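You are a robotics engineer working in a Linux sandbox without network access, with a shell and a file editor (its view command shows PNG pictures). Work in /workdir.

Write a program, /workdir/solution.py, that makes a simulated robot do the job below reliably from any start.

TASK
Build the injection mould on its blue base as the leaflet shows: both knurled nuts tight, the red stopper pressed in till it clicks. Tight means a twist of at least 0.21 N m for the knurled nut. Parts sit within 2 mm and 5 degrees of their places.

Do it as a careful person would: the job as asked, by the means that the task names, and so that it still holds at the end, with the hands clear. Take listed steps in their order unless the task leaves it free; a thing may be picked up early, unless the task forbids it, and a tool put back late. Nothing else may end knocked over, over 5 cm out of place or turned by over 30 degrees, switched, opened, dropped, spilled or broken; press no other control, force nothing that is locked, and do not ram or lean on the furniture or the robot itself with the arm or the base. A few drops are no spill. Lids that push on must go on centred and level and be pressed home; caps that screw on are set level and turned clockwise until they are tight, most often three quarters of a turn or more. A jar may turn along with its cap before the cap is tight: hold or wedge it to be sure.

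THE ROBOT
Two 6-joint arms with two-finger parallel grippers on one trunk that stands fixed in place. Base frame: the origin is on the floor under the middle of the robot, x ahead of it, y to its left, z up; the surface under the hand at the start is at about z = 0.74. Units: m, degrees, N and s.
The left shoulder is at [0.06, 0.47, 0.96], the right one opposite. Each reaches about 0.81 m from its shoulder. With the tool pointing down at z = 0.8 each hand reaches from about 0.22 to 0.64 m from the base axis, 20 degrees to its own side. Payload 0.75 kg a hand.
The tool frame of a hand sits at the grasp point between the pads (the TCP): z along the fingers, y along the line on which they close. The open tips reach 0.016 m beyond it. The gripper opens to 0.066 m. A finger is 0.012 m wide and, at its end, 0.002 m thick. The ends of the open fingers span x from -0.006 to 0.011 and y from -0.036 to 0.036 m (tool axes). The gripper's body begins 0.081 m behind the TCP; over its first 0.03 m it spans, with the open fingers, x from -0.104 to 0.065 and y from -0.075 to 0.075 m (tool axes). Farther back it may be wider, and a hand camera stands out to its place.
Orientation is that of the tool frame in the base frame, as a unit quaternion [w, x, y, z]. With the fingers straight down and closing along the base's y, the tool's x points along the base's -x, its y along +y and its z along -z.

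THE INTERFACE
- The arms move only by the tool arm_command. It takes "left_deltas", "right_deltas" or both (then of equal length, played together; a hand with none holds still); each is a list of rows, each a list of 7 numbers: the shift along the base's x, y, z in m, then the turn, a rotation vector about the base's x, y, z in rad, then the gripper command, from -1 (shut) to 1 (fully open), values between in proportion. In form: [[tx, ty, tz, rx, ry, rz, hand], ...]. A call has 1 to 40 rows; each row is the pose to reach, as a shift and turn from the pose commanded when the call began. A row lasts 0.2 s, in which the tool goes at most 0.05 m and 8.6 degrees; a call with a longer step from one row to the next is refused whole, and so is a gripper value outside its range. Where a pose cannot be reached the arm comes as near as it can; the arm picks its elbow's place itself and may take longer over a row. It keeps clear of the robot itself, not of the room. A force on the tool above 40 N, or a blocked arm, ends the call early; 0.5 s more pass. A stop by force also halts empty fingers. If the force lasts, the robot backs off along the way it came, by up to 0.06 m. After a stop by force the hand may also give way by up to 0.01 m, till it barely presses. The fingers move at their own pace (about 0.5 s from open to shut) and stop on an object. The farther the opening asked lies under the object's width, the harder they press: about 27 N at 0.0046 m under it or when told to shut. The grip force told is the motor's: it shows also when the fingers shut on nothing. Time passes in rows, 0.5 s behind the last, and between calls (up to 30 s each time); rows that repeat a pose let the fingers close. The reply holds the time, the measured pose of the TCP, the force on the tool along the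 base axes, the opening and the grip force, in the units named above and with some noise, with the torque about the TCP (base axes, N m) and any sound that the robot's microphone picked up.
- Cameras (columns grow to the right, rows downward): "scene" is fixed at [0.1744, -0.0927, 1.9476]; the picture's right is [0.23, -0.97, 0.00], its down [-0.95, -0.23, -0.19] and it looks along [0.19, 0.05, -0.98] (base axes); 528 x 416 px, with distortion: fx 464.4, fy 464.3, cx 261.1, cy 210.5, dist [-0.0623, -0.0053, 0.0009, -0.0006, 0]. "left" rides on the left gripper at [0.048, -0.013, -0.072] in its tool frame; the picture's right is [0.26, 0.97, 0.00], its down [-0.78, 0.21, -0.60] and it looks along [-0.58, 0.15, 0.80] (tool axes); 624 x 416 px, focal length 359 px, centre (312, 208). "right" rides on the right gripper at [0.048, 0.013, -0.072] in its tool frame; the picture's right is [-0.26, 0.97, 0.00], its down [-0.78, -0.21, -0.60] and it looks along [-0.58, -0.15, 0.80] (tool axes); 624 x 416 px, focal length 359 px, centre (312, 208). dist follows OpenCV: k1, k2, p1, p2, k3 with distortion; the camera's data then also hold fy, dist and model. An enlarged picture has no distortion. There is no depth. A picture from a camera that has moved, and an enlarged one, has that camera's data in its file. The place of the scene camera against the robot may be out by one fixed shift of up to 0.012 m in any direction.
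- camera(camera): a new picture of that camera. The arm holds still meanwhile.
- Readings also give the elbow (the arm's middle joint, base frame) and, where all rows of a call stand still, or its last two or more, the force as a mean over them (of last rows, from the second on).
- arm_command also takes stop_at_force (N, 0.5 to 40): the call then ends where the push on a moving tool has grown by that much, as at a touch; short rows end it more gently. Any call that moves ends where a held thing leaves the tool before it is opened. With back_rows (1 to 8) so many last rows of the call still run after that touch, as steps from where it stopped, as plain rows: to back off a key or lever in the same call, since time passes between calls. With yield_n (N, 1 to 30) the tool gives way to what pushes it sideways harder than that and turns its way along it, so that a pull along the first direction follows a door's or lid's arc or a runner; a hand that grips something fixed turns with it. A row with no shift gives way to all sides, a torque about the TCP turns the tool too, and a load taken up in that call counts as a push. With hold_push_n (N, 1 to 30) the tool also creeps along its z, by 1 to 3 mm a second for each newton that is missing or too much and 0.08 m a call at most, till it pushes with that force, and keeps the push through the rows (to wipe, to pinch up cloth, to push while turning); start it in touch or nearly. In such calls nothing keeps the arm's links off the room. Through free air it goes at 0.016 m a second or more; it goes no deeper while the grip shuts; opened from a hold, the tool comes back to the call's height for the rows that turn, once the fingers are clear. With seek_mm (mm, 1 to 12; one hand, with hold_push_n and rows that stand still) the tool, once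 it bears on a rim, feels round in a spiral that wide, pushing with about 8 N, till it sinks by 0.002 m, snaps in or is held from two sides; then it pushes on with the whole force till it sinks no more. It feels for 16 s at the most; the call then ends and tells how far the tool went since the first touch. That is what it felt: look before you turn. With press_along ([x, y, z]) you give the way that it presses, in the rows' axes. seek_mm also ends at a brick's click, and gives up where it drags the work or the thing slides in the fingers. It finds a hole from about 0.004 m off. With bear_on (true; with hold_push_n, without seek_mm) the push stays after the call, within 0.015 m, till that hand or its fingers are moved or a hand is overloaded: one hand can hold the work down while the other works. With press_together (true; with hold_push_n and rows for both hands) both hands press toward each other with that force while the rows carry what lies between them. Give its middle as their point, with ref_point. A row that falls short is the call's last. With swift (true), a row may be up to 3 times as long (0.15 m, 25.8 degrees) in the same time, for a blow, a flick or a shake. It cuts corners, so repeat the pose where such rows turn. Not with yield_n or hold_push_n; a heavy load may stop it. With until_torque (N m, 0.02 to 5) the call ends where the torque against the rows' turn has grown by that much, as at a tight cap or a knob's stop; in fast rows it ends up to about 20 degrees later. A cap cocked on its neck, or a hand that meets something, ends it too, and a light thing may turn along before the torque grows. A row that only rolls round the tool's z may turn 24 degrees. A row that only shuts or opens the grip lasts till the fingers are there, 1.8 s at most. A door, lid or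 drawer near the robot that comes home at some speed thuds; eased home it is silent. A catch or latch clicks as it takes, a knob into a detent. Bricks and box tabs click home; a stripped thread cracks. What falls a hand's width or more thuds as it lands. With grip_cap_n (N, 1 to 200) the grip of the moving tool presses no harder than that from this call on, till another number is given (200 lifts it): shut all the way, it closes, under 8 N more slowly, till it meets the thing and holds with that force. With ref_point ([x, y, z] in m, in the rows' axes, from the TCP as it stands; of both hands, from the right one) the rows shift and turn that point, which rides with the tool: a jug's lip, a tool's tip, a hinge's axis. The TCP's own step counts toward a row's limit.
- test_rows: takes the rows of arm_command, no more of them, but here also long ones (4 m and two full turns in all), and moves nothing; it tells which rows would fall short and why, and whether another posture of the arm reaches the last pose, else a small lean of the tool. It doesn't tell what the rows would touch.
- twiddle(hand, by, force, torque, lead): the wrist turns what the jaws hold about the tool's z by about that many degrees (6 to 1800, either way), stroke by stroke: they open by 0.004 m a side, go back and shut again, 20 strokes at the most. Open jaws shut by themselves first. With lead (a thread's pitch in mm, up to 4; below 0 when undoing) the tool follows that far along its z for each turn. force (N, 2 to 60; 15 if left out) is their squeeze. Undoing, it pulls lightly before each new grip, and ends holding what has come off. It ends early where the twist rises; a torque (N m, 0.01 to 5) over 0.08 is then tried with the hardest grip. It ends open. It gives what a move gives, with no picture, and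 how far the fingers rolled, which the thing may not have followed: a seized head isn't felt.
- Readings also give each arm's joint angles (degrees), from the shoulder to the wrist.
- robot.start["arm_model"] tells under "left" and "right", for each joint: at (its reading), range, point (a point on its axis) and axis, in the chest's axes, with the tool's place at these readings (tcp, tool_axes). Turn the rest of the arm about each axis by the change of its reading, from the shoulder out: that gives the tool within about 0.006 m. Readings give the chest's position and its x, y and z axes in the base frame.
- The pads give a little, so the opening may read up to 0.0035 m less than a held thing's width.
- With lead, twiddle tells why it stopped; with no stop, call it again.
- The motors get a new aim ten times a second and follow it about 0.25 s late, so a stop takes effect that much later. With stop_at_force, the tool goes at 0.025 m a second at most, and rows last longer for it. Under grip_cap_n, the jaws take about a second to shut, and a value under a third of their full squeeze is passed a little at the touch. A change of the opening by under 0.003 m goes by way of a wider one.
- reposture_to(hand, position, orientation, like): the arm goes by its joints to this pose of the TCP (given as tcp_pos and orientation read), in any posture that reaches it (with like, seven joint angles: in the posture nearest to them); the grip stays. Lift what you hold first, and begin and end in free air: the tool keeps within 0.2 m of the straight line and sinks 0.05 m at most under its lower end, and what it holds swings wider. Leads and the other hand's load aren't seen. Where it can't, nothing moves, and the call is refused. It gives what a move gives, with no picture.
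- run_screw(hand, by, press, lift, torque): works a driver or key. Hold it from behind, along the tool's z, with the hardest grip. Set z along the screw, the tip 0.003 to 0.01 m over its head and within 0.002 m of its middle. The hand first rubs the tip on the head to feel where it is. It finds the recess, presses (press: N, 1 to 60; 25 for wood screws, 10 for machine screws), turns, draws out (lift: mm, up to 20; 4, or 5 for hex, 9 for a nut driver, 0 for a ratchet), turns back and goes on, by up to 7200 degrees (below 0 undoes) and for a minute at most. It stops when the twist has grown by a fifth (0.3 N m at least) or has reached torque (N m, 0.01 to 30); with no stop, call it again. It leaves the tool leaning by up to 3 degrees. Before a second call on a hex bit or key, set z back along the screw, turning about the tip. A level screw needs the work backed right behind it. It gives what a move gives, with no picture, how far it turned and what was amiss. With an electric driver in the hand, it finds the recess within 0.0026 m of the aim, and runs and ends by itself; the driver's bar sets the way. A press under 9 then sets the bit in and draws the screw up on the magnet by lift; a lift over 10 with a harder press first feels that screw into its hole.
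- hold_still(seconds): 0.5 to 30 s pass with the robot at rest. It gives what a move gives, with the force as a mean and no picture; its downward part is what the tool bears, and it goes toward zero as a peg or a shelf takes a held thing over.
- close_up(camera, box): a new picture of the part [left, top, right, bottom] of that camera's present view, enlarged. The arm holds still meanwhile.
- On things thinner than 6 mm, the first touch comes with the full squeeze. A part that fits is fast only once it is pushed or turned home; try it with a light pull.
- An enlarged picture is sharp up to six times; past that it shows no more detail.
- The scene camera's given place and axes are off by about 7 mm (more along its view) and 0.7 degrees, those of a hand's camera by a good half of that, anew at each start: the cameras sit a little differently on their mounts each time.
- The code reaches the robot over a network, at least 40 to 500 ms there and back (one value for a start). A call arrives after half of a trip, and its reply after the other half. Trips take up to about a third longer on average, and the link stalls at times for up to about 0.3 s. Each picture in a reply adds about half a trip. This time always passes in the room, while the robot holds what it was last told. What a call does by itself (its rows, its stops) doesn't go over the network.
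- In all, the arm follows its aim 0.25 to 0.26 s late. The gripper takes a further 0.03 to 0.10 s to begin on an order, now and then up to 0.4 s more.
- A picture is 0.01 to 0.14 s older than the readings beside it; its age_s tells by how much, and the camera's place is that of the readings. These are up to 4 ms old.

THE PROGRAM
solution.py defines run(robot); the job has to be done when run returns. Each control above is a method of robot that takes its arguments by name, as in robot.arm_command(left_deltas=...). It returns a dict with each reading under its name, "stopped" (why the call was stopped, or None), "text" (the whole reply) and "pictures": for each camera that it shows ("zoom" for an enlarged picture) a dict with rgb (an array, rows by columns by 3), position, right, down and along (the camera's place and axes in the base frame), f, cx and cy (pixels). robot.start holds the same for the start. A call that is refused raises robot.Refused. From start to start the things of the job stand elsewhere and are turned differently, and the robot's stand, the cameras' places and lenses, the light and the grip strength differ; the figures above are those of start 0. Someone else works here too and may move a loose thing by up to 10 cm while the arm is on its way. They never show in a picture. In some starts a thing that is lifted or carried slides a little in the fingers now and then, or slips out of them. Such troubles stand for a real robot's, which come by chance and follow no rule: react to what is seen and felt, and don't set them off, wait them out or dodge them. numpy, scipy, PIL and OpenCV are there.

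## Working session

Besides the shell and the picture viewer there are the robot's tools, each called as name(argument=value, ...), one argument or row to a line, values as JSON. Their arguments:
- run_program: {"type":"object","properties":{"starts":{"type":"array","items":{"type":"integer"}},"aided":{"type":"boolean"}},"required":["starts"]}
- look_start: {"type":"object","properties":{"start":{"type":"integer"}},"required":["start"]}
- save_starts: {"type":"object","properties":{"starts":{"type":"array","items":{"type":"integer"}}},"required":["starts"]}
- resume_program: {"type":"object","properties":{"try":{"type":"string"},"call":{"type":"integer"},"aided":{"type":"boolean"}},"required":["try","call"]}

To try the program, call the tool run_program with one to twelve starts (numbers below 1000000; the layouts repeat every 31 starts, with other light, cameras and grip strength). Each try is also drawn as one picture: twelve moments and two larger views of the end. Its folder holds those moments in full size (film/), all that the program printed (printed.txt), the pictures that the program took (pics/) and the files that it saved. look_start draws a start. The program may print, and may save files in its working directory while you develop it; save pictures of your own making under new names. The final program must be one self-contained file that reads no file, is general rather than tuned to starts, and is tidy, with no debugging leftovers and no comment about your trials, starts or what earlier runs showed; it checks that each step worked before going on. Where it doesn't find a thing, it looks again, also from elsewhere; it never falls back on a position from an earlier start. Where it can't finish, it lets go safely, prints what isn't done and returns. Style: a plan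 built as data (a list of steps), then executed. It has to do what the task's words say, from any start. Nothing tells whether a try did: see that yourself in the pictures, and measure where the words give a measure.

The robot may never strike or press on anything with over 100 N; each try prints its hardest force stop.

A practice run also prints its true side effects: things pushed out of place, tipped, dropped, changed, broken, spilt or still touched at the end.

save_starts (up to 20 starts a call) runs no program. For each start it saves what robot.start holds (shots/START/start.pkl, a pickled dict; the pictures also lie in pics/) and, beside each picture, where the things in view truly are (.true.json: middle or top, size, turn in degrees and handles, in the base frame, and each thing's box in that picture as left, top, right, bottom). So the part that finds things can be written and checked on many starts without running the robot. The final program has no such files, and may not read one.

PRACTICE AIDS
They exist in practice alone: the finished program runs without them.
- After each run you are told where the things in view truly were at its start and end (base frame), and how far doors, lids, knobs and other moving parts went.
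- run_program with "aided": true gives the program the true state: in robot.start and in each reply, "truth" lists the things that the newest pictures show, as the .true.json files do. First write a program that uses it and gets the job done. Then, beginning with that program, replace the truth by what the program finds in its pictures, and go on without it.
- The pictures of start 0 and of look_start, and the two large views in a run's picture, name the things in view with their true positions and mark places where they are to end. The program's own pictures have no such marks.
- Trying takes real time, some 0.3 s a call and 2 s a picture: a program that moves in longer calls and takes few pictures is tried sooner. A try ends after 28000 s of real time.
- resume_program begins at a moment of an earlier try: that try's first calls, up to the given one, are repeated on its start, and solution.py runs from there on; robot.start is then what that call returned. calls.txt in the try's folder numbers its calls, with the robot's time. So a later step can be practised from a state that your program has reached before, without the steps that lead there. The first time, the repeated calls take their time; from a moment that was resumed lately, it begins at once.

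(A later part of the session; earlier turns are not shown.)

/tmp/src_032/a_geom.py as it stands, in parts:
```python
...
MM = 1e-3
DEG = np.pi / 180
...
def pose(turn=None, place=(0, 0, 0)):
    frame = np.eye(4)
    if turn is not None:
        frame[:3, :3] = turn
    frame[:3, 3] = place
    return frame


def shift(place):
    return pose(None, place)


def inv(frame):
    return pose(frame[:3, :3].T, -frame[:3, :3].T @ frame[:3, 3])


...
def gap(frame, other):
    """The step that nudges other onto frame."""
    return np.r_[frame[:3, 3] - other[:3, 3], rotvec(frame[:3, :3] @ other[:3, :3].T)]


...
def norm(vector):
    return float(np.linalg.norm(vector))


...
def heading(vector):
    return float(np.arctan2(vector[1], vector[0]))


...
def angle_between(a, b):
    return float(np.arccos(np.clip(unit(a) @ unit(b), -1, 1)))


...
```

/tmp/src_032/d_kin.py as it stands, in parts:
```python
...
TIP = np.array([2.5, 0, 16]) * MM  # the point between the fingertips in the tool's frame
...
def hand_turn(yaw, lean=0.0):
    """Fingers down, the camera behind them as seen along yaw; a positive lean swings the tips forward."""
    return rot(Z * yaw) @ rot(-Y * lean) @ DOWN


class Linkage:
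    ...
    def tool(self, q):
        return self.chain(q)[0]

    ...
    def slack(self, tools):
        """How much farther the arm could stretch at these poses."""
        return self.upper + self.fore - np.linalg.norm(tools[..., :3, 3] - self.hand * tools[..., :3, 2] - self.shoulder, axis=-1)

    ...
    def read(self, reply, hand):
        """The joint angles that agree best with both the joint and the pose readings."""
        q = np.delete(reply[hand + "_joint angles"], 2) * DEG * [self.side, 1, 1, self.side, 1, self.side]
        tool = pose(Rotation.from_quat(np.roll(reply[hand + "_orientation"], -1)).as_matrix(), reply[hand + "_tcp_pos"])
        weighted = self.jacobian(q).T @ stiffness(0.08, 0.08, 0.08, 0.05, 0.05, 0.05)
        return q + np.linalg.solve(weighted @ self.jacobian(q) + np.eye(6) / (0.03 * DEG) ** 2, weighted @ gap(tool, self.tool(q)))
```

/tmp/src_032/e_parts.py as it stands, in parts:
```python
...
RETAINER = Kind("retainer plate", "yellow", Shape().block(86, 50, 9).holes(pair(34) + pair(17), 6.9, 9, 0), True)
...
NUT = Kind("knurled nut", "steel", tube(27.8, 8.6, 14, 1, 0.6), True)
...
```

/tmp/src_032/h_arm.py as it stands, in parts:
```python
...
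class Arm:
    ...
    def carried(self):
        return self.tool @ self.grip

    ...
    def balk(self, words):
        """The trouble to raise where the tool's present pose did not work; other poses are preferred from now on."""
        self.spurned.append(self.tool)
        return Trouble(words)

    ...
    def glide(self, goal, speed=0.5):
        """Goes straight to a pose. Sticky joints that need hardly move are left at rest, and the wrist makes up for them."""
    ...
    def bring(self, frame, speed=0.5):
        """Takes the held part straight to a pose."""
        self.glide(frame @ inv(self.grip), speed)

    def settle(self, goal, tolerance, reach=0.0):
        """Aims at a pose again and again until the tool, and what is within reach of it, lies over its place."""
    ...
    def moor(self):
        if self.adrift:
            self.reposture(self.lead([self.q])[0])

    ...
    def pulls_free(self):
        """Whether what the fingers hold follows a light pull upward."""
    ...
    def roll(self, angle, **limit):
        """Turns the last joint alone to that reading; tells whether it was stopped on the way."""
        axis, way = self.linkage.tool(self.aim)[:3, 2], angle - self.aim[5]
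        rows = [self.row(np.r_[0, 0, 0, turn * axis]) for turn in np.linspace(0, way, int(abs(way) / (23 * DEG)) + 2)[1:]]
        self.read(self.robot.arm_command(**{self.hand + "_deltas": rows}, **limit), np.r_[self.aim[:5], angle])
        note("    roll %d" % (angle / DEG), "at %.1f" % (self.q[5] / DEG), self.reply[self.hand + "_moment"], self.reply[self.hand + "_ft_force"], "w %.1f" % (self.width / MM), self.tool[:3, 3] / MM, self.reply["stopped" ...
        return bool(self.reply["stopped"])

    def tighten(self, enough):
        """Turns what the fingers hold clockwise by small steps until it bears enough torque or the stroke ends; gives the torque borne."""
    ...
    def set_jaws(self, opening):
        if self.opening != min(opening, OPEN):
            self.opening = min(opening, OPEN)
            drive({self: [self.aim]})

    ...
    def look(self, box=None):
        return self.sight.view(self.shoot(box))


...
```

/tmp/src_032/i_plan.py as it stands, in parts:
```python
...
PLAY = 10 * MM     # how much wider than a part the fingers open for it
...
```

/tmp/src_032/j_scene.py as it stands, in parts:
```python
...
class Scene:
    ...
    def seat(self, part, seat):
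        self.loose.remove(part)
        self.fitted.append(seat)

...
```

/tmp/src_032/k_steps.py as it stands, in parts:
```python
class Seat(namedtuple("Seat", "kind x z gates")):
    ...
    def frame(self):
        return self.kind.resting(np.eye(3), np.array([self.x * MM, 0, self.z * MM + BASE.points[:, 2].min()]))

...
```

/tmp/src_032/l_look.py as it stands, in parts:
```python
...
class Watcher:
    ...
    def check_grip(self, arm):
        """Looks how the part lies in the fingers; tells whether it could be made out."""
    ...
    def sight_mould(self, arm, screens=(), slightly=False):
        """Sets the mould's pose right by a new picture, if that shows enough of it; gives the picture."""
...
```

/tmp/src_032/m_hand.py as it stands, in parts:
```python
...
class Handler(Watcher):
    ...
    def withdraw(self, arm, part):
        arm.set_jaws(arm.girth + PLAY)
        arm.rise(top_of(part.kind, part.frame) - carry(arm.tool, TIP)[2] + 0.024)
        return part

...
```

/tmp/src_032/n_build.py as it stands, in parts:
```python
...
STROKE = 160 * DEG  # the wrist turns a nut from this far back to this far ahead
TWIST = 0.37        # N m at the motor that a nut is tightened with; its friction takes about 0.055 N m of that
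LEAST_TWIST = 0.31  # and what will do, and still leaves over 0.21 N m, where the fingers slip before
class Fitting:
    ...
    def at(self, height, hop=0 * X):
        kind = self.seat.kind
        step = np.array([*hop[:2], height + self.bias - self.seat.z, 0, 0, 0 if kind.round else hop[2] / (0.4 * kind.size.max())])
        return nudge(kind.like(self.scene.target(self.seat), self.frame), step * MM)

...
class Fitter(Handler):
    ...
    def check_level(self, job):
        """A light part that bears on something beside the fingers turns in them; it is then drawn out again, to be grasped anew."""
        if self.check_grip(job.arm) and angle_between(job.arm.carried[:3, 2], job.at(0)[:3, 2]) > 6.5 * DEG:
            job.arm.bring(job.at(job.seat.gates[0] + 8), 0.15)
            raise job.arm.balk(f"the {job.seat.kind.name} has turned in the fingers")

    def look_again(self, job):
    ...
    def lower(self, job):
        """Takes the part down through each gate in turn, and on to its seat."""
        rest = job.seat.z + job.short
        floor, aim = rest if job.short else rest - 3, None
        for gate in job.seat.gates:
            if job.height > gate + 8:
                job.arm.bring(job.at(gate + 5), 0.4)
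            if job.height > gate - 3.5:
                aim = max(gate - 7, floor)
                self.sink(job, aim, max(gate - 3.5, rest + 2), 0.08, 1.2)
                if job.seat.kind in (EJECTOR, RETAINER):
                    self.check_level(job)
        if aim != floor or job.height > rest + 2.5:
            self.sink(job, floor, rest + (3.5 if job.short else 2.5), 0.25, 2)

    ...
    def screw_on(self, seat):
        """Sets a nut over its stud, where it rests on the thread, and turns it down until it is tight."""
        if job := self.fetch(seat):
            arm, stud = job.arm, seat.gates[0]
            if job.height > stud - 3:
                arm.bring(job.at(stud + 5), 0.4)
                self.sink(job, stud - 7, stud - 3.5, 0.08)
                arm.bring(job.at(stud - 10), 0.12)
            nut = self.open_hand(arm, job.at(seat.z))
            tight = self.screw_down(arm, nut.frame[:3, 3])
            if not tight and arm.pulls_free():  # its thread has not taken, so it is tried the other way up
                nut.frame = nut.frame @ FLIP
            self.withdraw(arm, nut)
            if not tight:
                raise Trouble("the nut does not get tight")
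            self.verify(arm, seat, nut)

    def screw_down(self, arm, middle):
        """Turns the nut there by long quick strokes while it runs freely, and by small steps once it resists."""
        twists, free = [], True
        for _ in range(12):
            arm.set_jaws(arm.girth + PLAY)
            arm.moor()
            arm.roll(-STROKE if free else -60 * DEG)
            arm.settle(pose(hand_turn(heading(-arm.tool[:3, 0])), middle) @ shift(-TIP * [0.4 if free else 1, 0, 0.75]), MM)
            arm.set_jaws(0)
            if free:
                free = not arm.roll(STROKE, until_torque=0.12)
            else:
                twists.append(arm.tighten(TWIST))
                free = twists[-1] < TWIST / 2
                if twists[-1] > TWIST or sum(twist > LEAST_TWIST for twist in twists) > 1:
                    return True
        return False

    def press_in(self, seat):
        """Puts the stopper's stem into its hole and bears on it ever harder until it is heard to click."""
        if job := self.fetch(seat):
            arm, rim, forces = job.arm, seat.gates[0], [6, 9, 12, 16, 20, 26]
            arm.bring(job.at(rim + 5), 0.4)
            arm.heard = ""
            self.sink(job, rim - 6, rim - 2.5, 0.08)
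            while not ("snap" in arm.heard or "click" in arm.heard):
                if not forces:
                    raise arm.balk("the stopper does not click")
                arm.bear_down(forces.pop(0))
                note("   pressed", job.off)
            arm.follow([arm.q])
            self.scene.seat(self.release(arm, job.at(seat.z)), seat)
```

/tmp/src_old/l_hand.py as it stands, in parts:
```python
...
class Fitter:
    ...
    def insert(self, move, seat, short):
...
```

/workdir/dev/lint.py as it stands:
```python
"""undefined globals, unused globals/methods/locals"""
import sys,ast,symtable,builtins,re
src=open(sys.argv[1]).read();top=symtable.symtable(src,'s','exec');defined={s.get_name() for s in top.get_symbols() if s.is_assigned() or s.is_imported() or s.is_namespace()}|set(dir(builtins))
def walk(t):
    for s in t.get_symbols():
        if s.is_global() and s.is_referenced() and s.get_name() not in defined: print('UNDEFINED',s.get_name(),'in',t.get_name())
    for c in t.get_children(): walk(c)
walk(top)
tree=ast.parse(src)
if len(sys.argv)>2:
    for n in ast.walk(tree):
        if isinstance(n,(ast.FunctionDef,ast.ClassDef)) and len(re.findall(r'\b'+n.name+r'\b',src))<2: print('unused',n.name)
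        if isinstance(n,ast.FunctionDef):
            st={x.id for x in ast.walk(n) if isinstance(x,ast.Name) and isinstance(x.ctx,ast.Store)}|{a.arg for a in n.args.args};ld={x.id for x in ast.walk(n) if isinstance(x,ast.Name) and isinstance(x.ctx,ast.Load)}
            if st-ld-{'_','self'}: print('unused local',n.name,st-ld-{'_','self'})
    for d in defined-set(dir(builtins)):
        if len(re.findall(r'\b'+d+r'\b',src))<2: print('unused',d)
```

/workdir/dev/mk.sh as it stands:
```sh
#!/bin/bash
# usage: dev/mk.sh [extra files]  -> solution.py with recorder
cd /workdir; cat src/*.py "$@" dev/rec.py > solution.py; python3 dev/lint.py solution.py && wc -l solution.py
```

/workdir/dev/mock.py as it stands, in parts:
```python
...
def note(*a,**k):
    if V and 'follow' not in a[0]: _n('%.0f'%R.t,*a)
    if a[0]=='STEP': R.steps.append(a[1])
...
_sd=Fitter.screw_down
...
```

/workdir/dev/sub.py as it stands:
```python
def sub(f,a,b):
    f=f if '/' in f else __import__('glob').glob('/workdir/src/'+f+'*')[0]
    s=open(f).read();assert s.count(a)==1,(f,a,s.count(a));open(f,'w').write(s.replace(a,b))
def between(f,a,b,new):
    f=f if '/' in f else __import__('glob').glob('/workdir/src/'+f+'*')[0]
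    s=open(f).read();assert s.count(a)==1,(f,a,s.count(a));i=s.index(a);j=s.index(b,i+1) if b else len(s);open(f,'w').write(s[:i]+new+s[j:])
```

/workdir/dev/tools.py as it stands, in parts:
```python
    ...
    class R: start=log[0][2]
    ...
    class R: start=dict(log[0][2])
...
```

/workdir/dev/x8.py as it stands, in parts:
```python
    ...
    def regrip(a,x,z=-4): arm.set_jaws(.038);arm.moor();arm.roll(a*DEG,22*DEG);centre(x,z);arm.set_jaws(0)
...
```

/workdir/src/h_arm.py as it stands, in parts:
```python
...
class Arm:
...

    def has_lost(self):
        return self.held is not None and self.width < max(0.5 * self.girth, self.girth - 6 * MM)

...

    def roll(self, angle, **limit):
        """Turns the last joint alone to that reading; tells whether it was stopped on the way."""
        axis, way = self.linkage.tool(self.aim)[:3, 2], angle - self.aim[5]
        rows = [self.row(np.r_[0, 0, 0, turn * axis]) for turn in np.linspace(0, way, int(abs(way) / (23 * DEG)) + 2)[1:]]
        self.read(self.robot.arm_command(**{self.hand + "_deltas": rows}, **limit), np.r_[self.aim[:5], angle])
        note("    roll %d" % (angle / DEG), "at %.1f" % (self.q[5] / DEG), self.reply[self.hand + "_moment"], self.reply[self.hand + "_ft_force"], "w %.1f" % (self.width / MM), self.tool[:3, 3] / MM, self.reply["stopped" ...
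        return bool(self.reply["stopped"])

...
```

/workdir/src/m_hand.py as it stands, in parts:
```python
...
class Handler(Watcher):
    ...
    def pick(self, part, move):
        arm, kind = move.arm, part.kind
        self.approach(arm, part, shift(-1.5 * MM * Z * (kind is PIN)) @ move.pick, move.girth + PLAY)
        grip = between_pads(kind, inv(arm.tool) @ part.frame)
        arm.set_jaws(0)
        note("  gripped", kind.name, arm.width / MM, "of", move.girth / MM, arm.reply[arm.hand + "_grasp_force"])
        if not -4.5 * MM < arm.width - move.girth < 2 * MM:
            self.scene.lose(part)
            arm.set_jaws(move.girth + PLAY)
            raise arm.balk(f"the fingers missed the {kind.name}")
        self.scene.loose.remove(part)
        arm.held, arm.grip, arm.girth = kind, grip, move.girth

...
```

```bash
cd /workdir; ls runs/032_start130 | head -20; sed -n '196,201p' runs/032_start130/calls.txt | cut -c1-600; cat src/d_kin.py; grep -n "def tool_costs" -A28 src/i_plan.py; for r in $(ls -d runs/03[12]_* runs/02[89]_* 2>/dev/null | xargs -n1 basename | sed 's/_start/_/'); do dev/n.sh $r "follow" | grep -E " roll (160|-160)" | awk -v r=$r '{ for(i=1;i<=NF;i++) if($i=="w"){w=$(i+1); x=substr($(i+2),2); y=$(i+3)}; if ($0 ~ /stopped/) printf "%s n=%d at %s w %s d %.1f | ", r, n, $7, w, sqrt((x-px)^2+(y-py)^2); if ($5==160) n++; if ($0 ~ /stopped/) n=0; px=x; py=y }'; echo; done
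```

```text
calls.txt
film
film.png
log.pkl
notes.txt
pics
printed.txt
solution.py
196 390.1 s arm_command
197 390.2 s camera
198 393.9 s arm_command
199 400.1 s arm_command
200 401.9 s arm_command
201 402.7 s reposture_to


# ---------------------------------------------------------------- the arm's geometry

DOWN = np.diag([-1.0, 1.0, -1.0])
TIP = np.array([2.5, 0, 16]) * MM  # the point between the fingertips in the tool's frame

# Cross sections of a finger from its tip backward: z, least and greatest x, inner and outer y (mm, tool axes).
FINGER = np.array([(16, -2.6, 7.5, 0, 2.1), (-30, -22, 17.5, 4, 22), (-40, -27, 26, 5, 26), (-54, -29, 26, 6, 29)])

# The robot's own trunk and the feet of its arms, with a margin.
TRUNK = Shape().block(356, 1400, 843).rod(240, 843, 920, places=[(60, -470), (60, 470)])


def finger_section(row, width, side):
    z, back, front, inner, outer = row
    return np.array([(x, side * (width / 2 / MM + y), z) for x, y in ((back, inner), (front, inner), (front, outer), (back, outer))])


def finger_solids(width):
    shape = Shape()
    for side, k in itertools.product((-1, 1), (slice(0, 2), slice(1, 4))):
        shape.hull(np.vstack([finger_section(row, width, side) for row in FINGER[k]]))
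    return shape


def finger_edges(width):
    shape = Shape()
    for side in (-1, 1):
        tip = np.array([2.5, side * width / 2 / MM, 16])
        near, far = tip + [4.93, side * 2.05, 0], tip - 4.93 * X
        shape.line(near, near + [10.65, side * 20.7, -50], X, -X).line(far, far + [-17.05, side * 4.65, -50], X, -X)
        shape.line(tip + 4.93 * X, far, X, -X)
    return shape


def hand_turn(yaw, lean=0.0):
    """Fingers down, the camera behind them as seen along yaw; a positive lean swings the tips forward."""
    return rot(Z * yaw) @ rot(-Y * lean) @ DOWN


class Linkage:
    """An arm with a waist, a shoulder, an elbow and a ball wrist, and how far it truly lies off its readings."""

    SPREADS = np.r_[[4 * DEG] * 6, [0.5 * DEG] * 3]  # joint offsets; give of shoulder, elbow and wrist per N m

    def __init__(self, model, chest):
        points, axes, at = np.array(model["point"]) + chest, np.array(model["axis"]), np.array(model["at"]) * DEG
        self.side = np.sign(axes[0, 2])
        self.shoulder = points[1]
        self.upper, self.fore = norm(points[3] - points[1]), norm(points[5] - points[3])
        self.hand = norm(np.array(model["tcp"]) + chest - points[5])
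        self.crook = np.arctan2((points[3] - points[1]) @ towards(self.side * at[0]), points[3, 2] - points[1, 2]) - at[1]
        self.limits = np.delete(np.array(model["range"]), 2, 0) * DEG
        self.errors = np.zeros(9)

    def chain(self, q):
        """The tool's pose, and a point on and the direction of each joint's axis."""
        waist = rot(Z * q[0])
        elbow = self.shoulder + self.upper * waist @ [np.sin(q[1] + self.crook), 0, np.cos(q[1] + self.crook)]
        fore = waist @ rot(Y * (q[1] + q[2])) @ rot(Z * q[3])
        wrist = elbow + self.fore * fore[:, 2]
        tool = fore @ rot(Y * q[4]) @ rot(Z * q[5])
        return (pose(tool, wrist + self.hand * tool[:, 2]),
                np.array([self.shoulder, self.shoulder, elbow, wrist, wrist, wrist]),
                np.array([Z, waist[:, 1], waist[:, 1], fore[:, 2], fore[:, 1], tool[:, 2]]))

    def tool(self, q):
        return self.chain(q)[0]

    def jacobian(self, q, point=None):
        tool, points, axes = self.chain(q)
        return np.vstack([np.cross(axes, (tool[:3, 3] if point is None else point) - points).T, axes.T])

    def slack(self, tools):
        """How much farther the arm could stretch at these poses."""
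        return self.upper + self.fore - np.linalg.norm(tools[..., :3, 3] - self.hand * tools[..., :3, 2] - self.shoulder, axis=-1)

    def angles(self, tools):
        """The joint angles, elbow up and wrist bent forward, for one pose or an array of them, or for as near as the arm reaches."""
        x, y, z = np.moveaxis(tools[..., :3, 3] - self.hand * tools[..., :3, 2] - self.shoulder, -1, 0)
        bend = np.arccos(np.clip((x * x + y * y + z * z - self.upper ** 2 - self.fore ** 2) / (2 * self.upper * self.fore), -1, 0.965))
        lift = np.arctan2(np.hypot(x, y), z) - np.arctan2(self.fore * np.sin(bend), self.upper + self.fore * np.cos(bend))
        waist = np.arctan2(y, x)
        c, s, cp, sp = (f(a)[..., None] for a in (waist, lift + bend) for f in (np.cos, np.sin))
        out, left, up = c * tools[..., 0, :3] + s * tools[..., 1, :3], c * tools[..., 1, :3] - s * tools[..., 0, :3], tools[..., 2, :3]
        under, ahead = cp * out - sp * up, sp * out + cp * up
        return np.stack([waist, lift - self.crook, bend + self.crook, np.arctan2(left[..., 2], under[..., 2]),
                         np.arccos(np.clip(ahead[..., 2], -1, 1)), np.arctan2(ahead[..., 1], -ahead[..., 0])], -1)

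    def torques(self, q, load=0.0):
        """What the weight of the links and of a load (kg) puts on each joint."""
        tool, points, axes = self.chain(q)
        masses = ((0.8, (points[1] + points[2]) / 2, 2), (0.75, (points[2] + points[3]) / 2, 3),
                  (0.8, carry(tool, [-0.02, 0, -0.115]), 6), (load, tool[:3, 3], 6))
        levers = np.c_[axes[:, 1], -axes[:, 0]]
        return 9.8 * sum(mass * ((centre - points)[:, :2] * levers).sum(1) * (np.arange(6) < joints) for mass, centre, joints in masses)

    def bent(self, q):
        """How far each joint truly is from its reading."""
        return self.errors[:6] + self.errors[[6, 6, 7, 8, 8, 8]] * self.torques(q)

    def read(self, reply, hand):
        """The joint angles that agree best with both the joint and the pose readings."""
        q = np.delete(reply[hand + "_joint angles"], 2) * DEG * [self.side, 1, 1, self.side, 1, self.side]
        tool = pose(Rotation.from_quat(np.roll(reply[hand + "_orientation"], -1)).as_matrix(), reply[hand + "_tcp_pos"])
        weighted = self.jacobian(q).T @ stiffness(0.08, 0.08, 0.08, 0.05, 0.05, 0.05)
        return q + np.linalg.solve(weighted @ self.jacobian(q) + np.eye(6) / (0.03 * DEG) ** 2, weighted @ gap(tool, self.tool(q)))
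69:def tool_costs(arm, tools, girths, rise, relief=None, most=62 * DEG):
70-    """How awkward each of these poses of the tool is for the arm, and, given the relief, how tight."""
71-    linkage = arm.linkage
72-    q = linkage.angles(tools) - linkage.errors[:6]
73-    slack = np.minimum(linkage.slack(tools), linkage.slack(shift(Z * rise) @ tools))
74-    lean, skewed = np.arccos(np.clip(-tools[..., 2, 2], -1, 1)), np.abs(tools[..., 2, 1])
75-    spare = np.minimum(q - linkage.limits[:, 0], linkage.limits[:, 1] - q)
76-    possible = (spare > np.array([8, 1, 8, 70, 8, 10]) * DEG).all(-1) & (q[..., 4] > 14 * DEG)
77-    possible &= (slack > 0.006) & (lean < most) & (skewed < 0.5)
78-    cramped = 0.012 / np.maximum(linkage.slack(tools), 0.006) + 4 * np.maximum(30 * DEG - q[..., 4], 0) + 15 * np.maximum(4 * DEG - spare[..., 1], 0)
79-    spurned = sum(np.exp(10 * ((tools * other)[..., :3, :3].sum((-1, -2)) - 3))
80-                  * (np.linalg.norm((tools - other)[..., :3, 3] * [1, 1, 0.3], axis=-1) < 0.03) for other in arm.spurned)
81-    costs = np.where(possible, 0.6 * lean + 3 * skewed + cramped + spurned + 0.12 * np.abs(q[..., 5]), NEVER)
82-    for girth in np.unique(girths) if relief else ():
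83-        chosen = possible & (girths == girth)
84-        for points, margin, least, cost in ((finger_points(girth), 1.5, 0.7 * MM, NEVER), (body_points(linkage.side), 4, 3 * MM, NEVER),
85-                                            (finger_points(girth), 6, 0, 0.6), (body_points(linkage.side), 12, 8 * MM, 0.5)):
86-            costs[chosen] += cost * (relief.clearance(tools[chosen], points, margin) < least)
87-            chosen &= costs < NEVER
88-    return costs
89-
90-
91-def route(arms, kind, stations, goals, relief):
92-    """The first move on the cheapest way of a part from the first station to one of the goals, or None."""
93-    grasps = grasps_of(kind)
94-
95-    def rate(station, relief=None):
96-        tools = (station.frames[:, None] @ kind.spins).reshape(-1, 1, 4, 4) @ grasps.poses
97-        return tools, np.array([tool_costs(arm, tools, grasps.girths, station.rise, relief, station.lean) for arm in arms]) + (grasps.costs + station.cost) / 2
028_33 n=6 at 119.0 w 25.9 d 2.3 | 028_33 n=6 at 88.7 w 26.2 d 4.4 | 
028_38 n=6 at 108.4 w 26.0 d 3.5 | 028_38 n=6 at 86.1 w 25.7 d 5.0 | 
028_39 n=6 at 110.9 w 26.1 d 3.9 | 028_39 n=6 at 105.8 w 26.1 d 1.9 | 
028_49 n=6 at 81.8 w 25.9 d 4.7 | 028_49 n=6 at 96.5 w 25.9 d 2.6 | 
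028_54 n=6 at 77.9 w 26.4 d 2.4 | 028_54 n=0 at 33.9 w 26.0 d 0.9 | 028_54 n=5 at 132.4 w 26.0 d 1.3 | 
028_55 n=6 at 105.2 w 26.2 d 3.7 | 028_55 n=6 at 103.8 w 25.8 d 0.8 | 
028_61 n=6 at 109.8 w 26.8 d 0.6 | 028_61 n=6 at 74.6 w 26.4 d 0.7 | 
028_81 n=6 at 97.2 w 25.9 d 1.6 | 028_81 n=6 at 88.6 w 25.0 d 7.7 | 
029_34 n=6 at 105.8 w 25.8 d 0.7 | 029_34 n=6 at 124.2 w 26.3 d 2.2 | 

029_37 n=6 at 99.4 w 25.9 d 1.5 | 029_37 n=6 at 78.0 w 26.4 d 4.8 | 
029_42 n=6 at 105.0 w 26.2 d 5.3 | 029_42 n=6 at 127.9 w 26.0 d 3.4 | 
029_45 n=6 at 121.6 w 26.1 d 4.3 | 029_45 n=6 at 99.9 w 26.1 d 3.7 | 
029_48 n=6 at 91.2 w 26.7 d 3.3 | 029_48 n=6 at 119.5 w 26.1 d 2.7 | 
029_56 n=6 at 97.9 w 26.0 d 1.0 | 029_56 n=6 at 143.0 w 26.4 d 4.6 | 
029_60 n=6 at 83.6 w 26.5 d 3.2 | 029_60 n=6 at 136.3 w 26.1 d 0.5 | 

031_103 n=6 at 108.8 w 25.8 d 1.4 | 031_103 n=6 at 86.6 w 26.0 d 1.2 | 
031_105 n=6 at 94.9 w 26.4 d 1.3 | 031_105 n=6 at 122.6 w 25.4 d 7.3 | 
031_106 n=6 at 94.3 w 26.4 d 3.8 | 031_106 n=6 at 132.6 w 25.8 d 1.1 | 
031_108 n=6 at 75.1 w 26.0 d 2.4 | 031_108 n=6 at 102.6 w 26.4 d 3.1 | 
031_109 n=7 at -99.7 w 26.6 d 3.8 | 031_109 n=6 at 93.5 w 26.2 d 4.1 | 
031_113 n=6 at 103.6 w 26.2 d 4.1 | 031_113 n=6 at 88.8 w 26.2 d 1.4 | 
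031_114 n=6 at 114.4 w 26.0 d 1.8 | 031_114 n=6 at 86.3 w 25.3 d 7.9 | 
031_115 n=6 at 103.4 w 25.5 d 8.5 | 031_115 n=6 at 107.8 w 25.9 d 1.5 | 
031_93 n=6 at 125.2 w 26.0 d 1.1 | 031_93 n=6 at 110.3 w 26.0 d 3.4 | 
031_94 n=6 at 111.8 w 24.3 d 8.7 | 031_94 n=6 at 133.0 w 26.2 d 4.4 | 
031_97 n=6 at 67.3 w 25.8 d 2.9 | 031_97 n=6 at 81.3 w 26.2 d 5.2 | 
032_126 n=6 at 143.8 w 25.8 d 1.5 | 032_126 n=6 at 157.0 w 27.0 d 1.2 | 
032_127 n=6 at 110.2 w 26.5 d 0.7 | 032_127 n=18 at 104.9 w 27.0 d 2.3 | 
032_129 n=6 at 96.5 w 25.9 d 1.3 | 032_129 n=6 at 119.0 w 25.9 d 1.2 | 

032_131 n=18 at 69.7 w 25.8 d 3.0 | 032_131 n=6 at 99.5 w 26.4 d 3.5 | 
032_132 n=6 at 100.6 w 26.1 d 4.2 | 032_132 n=6 at 93.4 w 26.3 d 3.7 | 
032_135 n=6 at 132.4 w 25.8 d 4.6 | 032_135 n=6 at 111.2 w 27.0 d 1.3 | 
032_138 n=6 at 144.7 w 21.8 d 10.3 | 032_138 n=4 at -145.7 w 25.9 d 5.3 | 032_138 n=6 at 72.3 w 25.9 d 4.5 | 
032_141 n=6 at 77.6 w 25.9 d 3.8 | 032_141 n=6 at 83.3 w 26.0 d 1.1 | 
032_142 n=6 at 102.0 w 5.8 d 15.8 | 032_142 n=4 at -155.1 w 25.9 d 4.7 | 032_142 n=0 at -136.6 w 26.2 d 2.3 | 032_142 n=0 at -157.0 w 26.9 d 1.1 | 032_142 n=0 at -157.7 w 26.9 d 2.1 | 032_142 n=0 at -156.9 w 26.9 d 5.7 | 032_142 n=0 at -155.6 w 27.2 d 1.1 | 032_142 n=0 at -157.9 w 26.9 d 1.6 | 
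032_143 n=6 at 113.6 w 27.2 d 1.8 | 032_143 n=7 at 111.6 w 26.3 d 1.5 | 
032_147 n=6 at 97.1 w 26.1 d 4.0 | 032_147 n=18 at 89.0 w 26.1 d 3.7 | 
```

```bash
cd /workdir && cat > /tmp/e1.py <<'EOF'
import sys; sys.path.insert(0, 'dev')
from sub import sub
sub('n', '''        if self.check_grip(job.arm) and angle_between(job.arm.carried[:3, 2], job.at(0)[:3, 2]) > 6.5 * DEG:
            job.arm.bring(job.at(job.seat.gates[0] + 8), 0.15)
            raise job.arm.balk(f"the {job.seat.kind.name} has turned in the fingers")
''', '''        arm, height = job.arm, job.seat.gates[0] + 8
        tipped = self.check_grip(arm) and angle_between(arm.carried[:3, 2], job.at(0)[:3, 2]) > 6.5 * DEG
        level = job.at(height) @ inv(arm.grip)
        too_far = arm.linkage.slack(level) < 2 * MM
        if tipped or too_far:
            arm.glide(shift((height - job.height) * MM * Z) @ arm.tool if too_far else level, 0.1)
            raise arm.balk(f"the {job.seat.kind.name} has turned in the fingers")
''')
sub('n', '''                job.arm.bring(job.at(gate + 5), 0.4)
            if job.height > gate - 3.5:
''', '''                job.arm.bring(job.at(gate + 5), 0.4)
            if job.seat.kind is RETAINER and job.height > gate == job.seat.gates[0]:  # the pins under it stand loose and guide nothing
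                job.arm.settle(job.at(gate + 4) @ inv(job.arm.grip), 0.7 * MM)
            if job.height > gate - 3.5:
''')
sub('n', '''            tight = self.screw_down(arm, nut.frame[:3, 3])
            if not tight and arm.pulls_free():''', '''            tight = self.screw_down(job, nut)
            if not tight and arm.grips(arm.girth) and arm.pulls_free():''')
old = open('src/n_build.py').read()
a, b = old.index('    def screw_down'), old.index('    def press_in')
sub('n', old[a:b], '''    def regrip(self, job, nut, angle, forward):
        """Takes the nut anew with the wrist at that angle. Fingers that have walked off it come back from above, after a look."""
        arm = job.arm

        def hold():
            return pose(hand_turn(heading(-arm.tool[:3, 0])), nut.frame[:3, 3]) @ shift(-TIP * [forward, 0, 0.75])

        astray = arm.width < arm.girth - 3 * MM or norm(gap(arm.tool, hold())[:2]) > 7 * MM
        arm.set_jaws(arm.girth + PLAY)
        arm.moor()
        if astray:
            self.withdraw(arm, nut)
            self.sight_mould(arm, [(NUT.shape, nut.frame)])
            nut.frame = job.at(job.seat.z)
        arm.roll(angle)
        if astray:
            arm.settle(shift(0.02 * Z) @ hold(), 2 * MM)
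        arm.settle(hold(), MM)
        arm.set_jaws(0)
        note("   regrip", astray, arm.width / MM, gap(arm.tool, hold())[:3] / MM)
        return arm.grips(arm.girth)

    def screw_down(self, job, nut):
        """Turns the nut by long strokes while it runs freely, slower toward the thread's end, and by small steps once it resists."""
        arm, twists, free = job.arm, [], True
        for count in range(2 * THREAD):
            if not self.regrip(job, nut, *((-STROKE, 0.4) if free else (-60 * DEG, 1))):
                continue
            if free:
                free = not arm.roll(STROKE, (23 if count < THREAD else 9) * DEG, until_torque=0.12)
            else:
                twists.append(arm.tighten(TWIST))
                free = twists[-1] < TWIST / 2
                if twists[-1] > TWIST or sum(twist > LEAST_TWIST for twist in twists) > 1:
                    return True
        return False

''')
sub('n', '''TWIST = 0.37  ''', '''THREAD = 6          # for about how many such strokes the nut runs freely
TWIST = 0.37  ''')
sub('h', '''    def roll(self, angle, **limit):
        """Turns the last joint alone to that reading; tells whether it was stopped on the way."""''', '''    def roll(self, angle, pace=23 * DEG, **limit):
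        """Turns the last joint alone to that reading, by so much in each row; tells whether it was stopped on the way."""''')
sub('h', "int(abs(way) / (23 * DEG)) + 2", "int(abs(way) / pace) + 2")
sub('h', '''    def has_lost(self):''', '''    def grips(self, girth):
        """Whether the fingers have shut on something that wide."""
        return -4.5 * MM < self.width - girth < 2 * MM

    def has_lost(self):''')
sub('m', "if not -4.5 * MM < arm.width - move.girth < 2 * MM:", "if not arm.grips(move.girth):")
EOF
python3 /tmp/e1.py && dev/mk.sh && grep -n "NUT = \|PLAY = " src/*.py | cut -c1-220; grep -h "gripped knurled" runs/03[12]_*/notes.txt | awk '{print $7, $9}' | sort | uniq -c; grep -h " roll " runs/03[12]_*/notes.txt | grep -o " w [0-9.]*" | awk '{printf "%d\n",$2*2}' | sort -n | uniq -c | awk '{printf "%s:%s ", $2/2, $1}'; export OMP_NUM_THREADS=1; (timeout 200 python3 dev/mock.py 3 | tail -4) & (LOOSE=1 timeout 200 python3 dev/mock.py 6 | tail -6); wait
```

```text
2455 solution.py
src/e_parts.py:55:NUT = Kind("knurled nut", "steel", tube(27.8, 8.6, 14, 1, 0.6), True)
src/i_plan.py:5:PLAY = 10 * MM     # how much wider than a part the fingers open for it
     11 25.80 27.80
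     17 25.90 27.80
      3 26.00 27.80
      2 26.10 27.80
     17 26.20 27.80
      3 26.30 27.80
      3 26.50 27.80
     14 26.60 27.80
      8 26.70 27.80
      4 26.80 27.80
     14 26.90 27.80
     22 27.00 27.80
      3 27.10 27.80
      4 27.20 27.80
0:44 5.5:1 21.5:1 24:1 25:2 25.5:434 26:252 26.5:208 27:67 32.5:1 34.5:1 35:1 35.5:4 37:21 37.5:235 38:483 Not done: screw the first knurled nut tight
Not done: screw the second knurled nut tight
Not done: put the sprue bush into the top plate
Not done: put the locating ring round the sprue bush
Not done: press the stopper in till it clicks
sim 2501 s, 253 pics, cpu 52 {'draw the base within easy re': 2, 'screw the first knurled nut ': 13}
Not done: put the sprue bush into the top plate
Not done: put the locating ring round the sprue bush
Not done: press the stopper in till it clicks
sim 2542 s, 259 pics, cpu 59 {'draw the base within easy re': 3, 'put the first return spring ': 2, 'screw the first knurled nut ': 13}
```

```bash
cd /workdir && cat dev/mock.py
```

```text
"""mock.py [-f RATE] S.. : whole plan against a kinematic fake robot; vision gives back what is expected, failing at RATE"""
import sys;sys.path.insert(0,'dev')
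from tools import *
import traceback,random
load()
args=sys.argv[1:];RATE=0
if args[0]=='-f': RATE=float(args[1]);args=args[2:]
V=len(args)==1
_n=note
def note(*a,**k):
    if V and 'follow' not in a[0]: _n('%.0f'%R.t,*a)
    if a[0]=='STEP': R.steps.append(a[1])
_dump=lambda f:0
@functools.lru_cache(None)
def fpts(w):
    rows=np.transpose([np.interp(np.arange(16,-54,-3),FINGER[::-1,0],c[::-1]) for c in FINGER.T]);rows[:,3]=np.maximum(rows[:,3],3);rows[:,4]=np.maximum(rows[:,4],3)
    return np.vstack([finger_section(r,w,s) for r in rows for s in(-1,1)])*MM
class Fake:
    class Refused(Exception): pass
    def __init__(s,start):
        s.start=dict(start,pictures={c:rgb(p) for c,p in start['pictures'].items()});s.t=0;s.pics=0;s.shut={};s.steps=[];s.hits={}
    def bind(s,f):
        s.f=f;s.A={a.hand:a for a in f.arms};s.q={h:a.q for h,a in s.A.items()};s.cmd={h:a.linkage.tool(a.q) for h,a in s.A.items()};s.w={h:OPEN for h in s.A};s.g={h:0 for h in s.A}
    def reply(s,stopped=None,text=''):
        r=dict(time_s=s.t,stopped=stopped,text=text,pictures={})
        for h,a in s.A.items():
            T=a.linkage.tool(s.q[h]);sd=a.linkage.side
            r.update({h+'_tcp_pos':T[:3,3],h+'_orientation':np.roll(Rotation.from_matrix(T[:3,:3]).as_quat(),1),h+'_joint angles':np.insert(s.q[h]*[sd,1,1,sd,1,sd]/DEG,2,0),h+'_grip_width':s.w[h],h+'_grasp_force':0,h+'_ft_force':[0,0,0],h+'_moment':[0,0,.4]})
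        return r
    def go(s,h,T):
        a=s.A[h];L=a.linkage;aim=L.angles(T);aim[5]=s.q[h][5]+wrap(aim[5]-s.q[h][5])
        if norm(gap(L.tool(aim),T))>.003: s.hit('unreach',norm(gap(L.tool(aim),T))/MM)
        over=np.maximum(L.limits[:,0]-aim,aim-L.limits[:,1])
        if over.max()>0: s.hit('limit%d'%over.argmax(),over.max()/DEG)
        tq=L.torques(aim,a.load)-Arm.BORNE*L.torques(aim);eq=aim+tq/Arm.SPRINGS;fr=Arm.FRICTION+Arm.BINDING*abs(tq)
        s.q[h]=np.clip(s.q[h],eq-fr,eq+fr);s.cmd[h]=T
    def hit(s,what,v):
        k=(len(s.steps),s.steps[-1][:24],what,sys._getframe(6).f_code.co_name,sys._getframe(7).f_code.co_name);s.hits[k]=max(s.hits.get(k,0),round(float(v),1))
    def arm_command(s,**kw):
        rel=s.f.scene.relief()
        for h,a in s.A.items():
            rows=kw.get(h+'_deltas')
            if rows is None: continue
            rows=np.array(rows);assert 1<=len(rows)<=40 and np.isfinite(rows).all() and abs(rows[:,6]).max()<=1,rows
            T0=s.cmd[h]
            for row in rows:
                T=nudge(T0,row[:6]);d=gap(T,s.cmd[h])
                if norm(d[:3])>.05 or norm(d[3:])>(8.6 if row[:3].any() else 24)*DEG: s.hit('REFUSED %.0f mm'%(norm(d[:3])/MM),norm(d[3:])/DEG)
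                s.go(h,T);want=(row[6]+1)/2*OPEN
                if want>.001 and s.shut.get(h): s.g[h]=0
                s.shut[h]=want<.001
                s.w[h]=want if want>.001 else s.g[h];tool=a.sight.tool(s.q[h])
                if a.held:
                    e=inland(carry(inv(s.f.scene.bench.frame),(tool@a.grip)[:3,3]));s.e0=getattr(s,'e0',None) or e
                    if e<min(.05,s.e0-.005): s.hit('EDGE',50-e/MM)
                elif not a.partner.held: s.e0=None
                for nm,P in (('body',body_points(a.linkage.side)),('finger',fpts(round(s.w[h],3)))):
                    c=rel.clearance(tool,P,0)
                    if c<-.004 and not any(x.name in('screw_down','pulls_free','tow','grasp_pillar','drag_plate') or x.name=='pick' and 'set_jaws(0)' in x.line or x.name=='draw_base' and 'arm.' in x.line for x in traceback.extract_stack()): s.hit(nm,-c/MM);V and print('HIT',nm,c,[x.name for x in traceback.extract_stack()][-7:],'row',row[:3]/MM,'w',s.w[h],(P[(carry(tool,P)[:,2]-rel.under(carry(tool,P))).argmin()]/MM).round(),tool[:3,2:].T.round(3).tolist())
            n=len(rows)
        s.t+=.2*n+.9
        for h,a in s.A.items():
            if a.held and s.g[h] and random.random()<RATE/6: s.g[h]=s.w[h]=0;s.lastseen(a.held);s.cmd[h]=a.linkage.tool(s.q[h]);return s.reply('held thing left the tool')
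        if 'until_torque' in kw and random.random()<.2:
            for h,a in s.A.items():
                if h+'_deltas' in kw: s.q[h][5]-=.3;s.cmd[h]=a.linkage.tool(s.q[h])
            return s.reply('torque')
        return s.reply(text='heard: snap')
    def lastseen(s,kind): pass
    def reposture_to(s,hand,position,orientation,like):
        s.go(hand,pose(Rotation.from_quat(np.roll(orientation,-1)).as_matrix(),position));s.t+=2;return s.reply()
    def twiddle(s,hand,**kw):
        s.t+=30;s.w[hand]=.036;s.g[hand]=0;a=s.A[hand];s.go(hand,shift(Z*(TABLE+.131-a.tool[2,3]))@s.cmd[hand]);return s.reply('the twist rose','the twist rose')
    def hold_still(s,seconds): s.t+=seconds;return s.reply()
    def camera(s,camera): s.pics+=1;s.t+=.5;return dict(pictures={camera:s.start['pictures'][camera]})
    def close_up(s,camera,box):
        assert 0<=box[0]<box[2]<=624 and 0<=box[1]<box[3]<=416 or s.start['pictures'][camera]['rgb'].shape[1]!=624,box
        s.pics+=1;s.t+=.5;return dict(pictures={'zoom':s.start['pictures'][camera]})
_fit=fit
def fake_fit(shape,start,views,prior,expected=None,screens=(),reaches=()):
    Trace(views[0],shape,start,screens)
    if not hasattr(views[0],'ok'): views[0].ok=random.random()>=RATE
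    return Fit(start if expected is None else expected,.7*views[0].ok,100,np.eye(6))
overlap=lambda *a:1
overturned=lambda *a:False
_pick=Handler.pick
def pick(self,part,move):
    R.g[move.arm.hand]=move.girth;R.home.setdefault(part.kind,[]).append(part.frame);_pick(self,part,move)
Handler.pick=pick
_gp=Handler.grasp_pillar
def gp(self,arm,site): R.g[arm.hand]=PILLAR;return _gp(self,arm,site)
Handler.grasp_pillar=gp
_lose=Scene.lose
def lose(self,part):
    f=part.frame
    if part.kind is not BASE and not poised(part.kind,f,self.relief(part)) and norm(gap(f,self.base)[:2])>.07 and part.kind in R.home: f=R.home[part.kind][-1]
    R.lost.append((part.kind,f));_lose(self,part)
Scene.lose=lose
def _mm(self,view,spread,screens=()): return Fit(self.standing(),.7,100,np.eye(6)) if random.random()>RATE and getattr(view,'ok',1) else None
Scene.match_mould=_mm
_sd=Fitter.screw_down
def sd(self,arm,m):
    r=_sd(self,arm,m);R.n=getattr(R,'n',0)+1
    return r and not(os.environ.get('LOOSE') and R.n%2)
Fitter.screw_down=sd
def find(self,kinds,least):
    out=[x for x in R.lost if x[0] in kinds and random.random()>3*RATE][:1];R.lost=[x for x in R.lost if not any(x is o for o in out)];return [(*x,random.choice([.4,.7])) for x in out]
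Search.find=find
for s in map(int,args):
    random.seed(s);fit=_fit;run_='010' if s<12 else '011';b,S,Vw,log=calibrated(s,run_);R=Fake(log[0][2]);R.lost=[];R.home={}
    leaf=find_leaflet(Vw,b.frame);fit=fake_fit
    def take_stock(f):
        f.arms=both_arms(R)
        for a,x in zip(f.arms,S): a.sight,a.linkage=x,x.linkage;a.q=a.aim=a.angles(a.rest);a.adrift=False
        f.scene=sc=Scene(b,leaf);K={k.name:k for k in KINDS};R.bind(f)
        for n,fr,m in pickle.load(open(f'/workdir/runs/{run_}_start{s}/found.pkl','rb')):
            sc.missing.remove([p for p in sc.missing if p.kind.name==n][0])
            if n=='mould base': sc.base=fr
            else:
                if n in os.environ.get('FLIP','').split(','): fr=fr@FLIP
                if n in os.environ.get('EDGE','').split(','): fr=K[n].resting((fr@pose(rot(X*90*DEG)))[:3,:3],fr[:3,3]-Z*K[n].size[2]/2)
                sc.loose.append(Part(K[n],fr))
    PLAN[0]=PLAN[0]._replace(act=take_stock);t0=time.time()
    if os.environ.get('NONUT'): PLAN=[p._replace(act=functools.partial(Fitter.put_in,**p.act.keywords)) if p.words[:5] in('screw','press') else p for p in PLAN]
    print('=== start',s)
    try: run(R)
    except Exception: traceback.print_exc()
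    print('sim %.0f s, %d pics, cpu %.0f'%(R.t,R.pics,time.time()-t0),{k[:28]:v for k,v in Counter(R.steps).items() if v>1},flush=True)
    for k,v in R.hits.items(): print('   ',k,v)
    if os.environ.get('POST'): exec(open(os.environ['POST']).read())
```

```bash
cd /workdir && python3 - <<'EOF'
import sys; sys.path.insert(0, 'dev')
from sub import sub
p='dev/mock.py'
s=open(p).read()
s=s.replace("s.w[h]=want if want>.001 else s.g[h];","s.w[h]=want if want>.001 else s.g[h] or getattr(s,'nut',0)*(random.random()>.15);")
s=s.replace("    r=_sd(self,arm,m);R.n","    R.nut=.026\n    try: r=_sd(self,arm,m)\n    finally: R.nut=0\n    R.n")
open(p,'w').write(s)
EOF
export OMP_NUM_THREADS=1; (timeout 200 python3 dev/mock.py 3 | grep -E "regrip|Trouble|built|Not done|^sim|^    \(|Error|line " | tail -24 | cut -c1-160) & (LOOSE=1 timeout 200 python3 dev/mock.py -f 0.03 6 | grep -E "Trouble|built|Not done|^sim|^    \(|Error|line " | tail -22| cut -c1-200); wait
```

```text
501 TROUBLE Trouble('the ejector plate cannot be grasped where it lies')
Not done: put the ejector plate on the guide pins
Not done: stand the first ejector pin on its head
Not done: stand the second ejector pin on its head
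Not done: put the retainer plate over the pins
Not done: put the first return spring on its guide pin
Not done: put the second return spring on its guide pin
Not done: put the core plate on the pillars
Not done: put the first core insert into its pocket
Not done: put the second core insert into its pocket
Not done: lay the cavity plate on the core plate
Not done: put the first guide bush on its pillar
Not done: put the second guide bush on its pillar
Not done: put the top plate on the bushes
Not done: screw the first knurled nut tight
Not done: screw the second knurled nut tight
Not done: put the sprue bush into the top plate
Not done: put the locating ring round the sprue bush
Not done: press the stopper in till it clicks
sim 533 s, 74 pics, cpu 30 {'draw the base within easy re': 3, 'put the ejector plate on the': 20}
    (7, 'put the ejector plate on', 'finger', 'recover', 'recover') 50.7
    (7, 'put the ejector plate on', 'finger', 'look_for', 'recover') 24.5
733    regrip False 26.0 [-0.03 -0.08 -0.06]
744    regrip False 0.0 [-0.03 -0.05 -0.28]
754    regrip True 26.0 [-0.02 -0.05 -0.02]
765    regrip False 26.0 [-0.03 -0.05 -0.47]
778    regrip False 0.0 [-0.05 -0.11 -0.09]
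788    regrip True 0.0 [-0.02 -0.06 -0.03]
799    regrip True 26.0 [-0.02 -0.06 -0.03]
873    regrip False 26.0 [-0.04  0.03 -0.01]
884    regrip False 0.0 [-0.03  0.04 -0.45]
894    regrip True 26.0 [-0.04  0.03 -0.01]
905    regrip False 0.0 [-0.04  0.04 -0.45]
916    regrip True 0.0 [-0.04  0.03 -0.01]
926    regrip True 26.0 [-0.04  0.03 -0.01]
939    regrip False 26.0 [-0.08  0.09 -0.06]
The mould is built.
sim 1048 s, 105 pics, cpu 41 {'draw the base within easy re': 3, 'put the first return spring ': 2, 'screw the second knurled nut': 2}
```

```bash
cd /workdir && cat dev/mk.sh; grep -n "truth" solution.py; cp -r src /tmp/src_033; dev/mk.sh
```

```text
#!/bin/bash
# usage: dev/mk.sh [extra files]  -> solution.py with recorder
cd /workdir; cat src/*.py "$@" dev/rec.py > solution.py; python3 dev/lint.py solution.py && wc -l solution.py
2428:            if r.get('truth'): _S['truth']=r['truth']
2449:    T=_S.get('truth') or [];b=[t for t in T if t['name']=='mould base']
2455 solution.py
```

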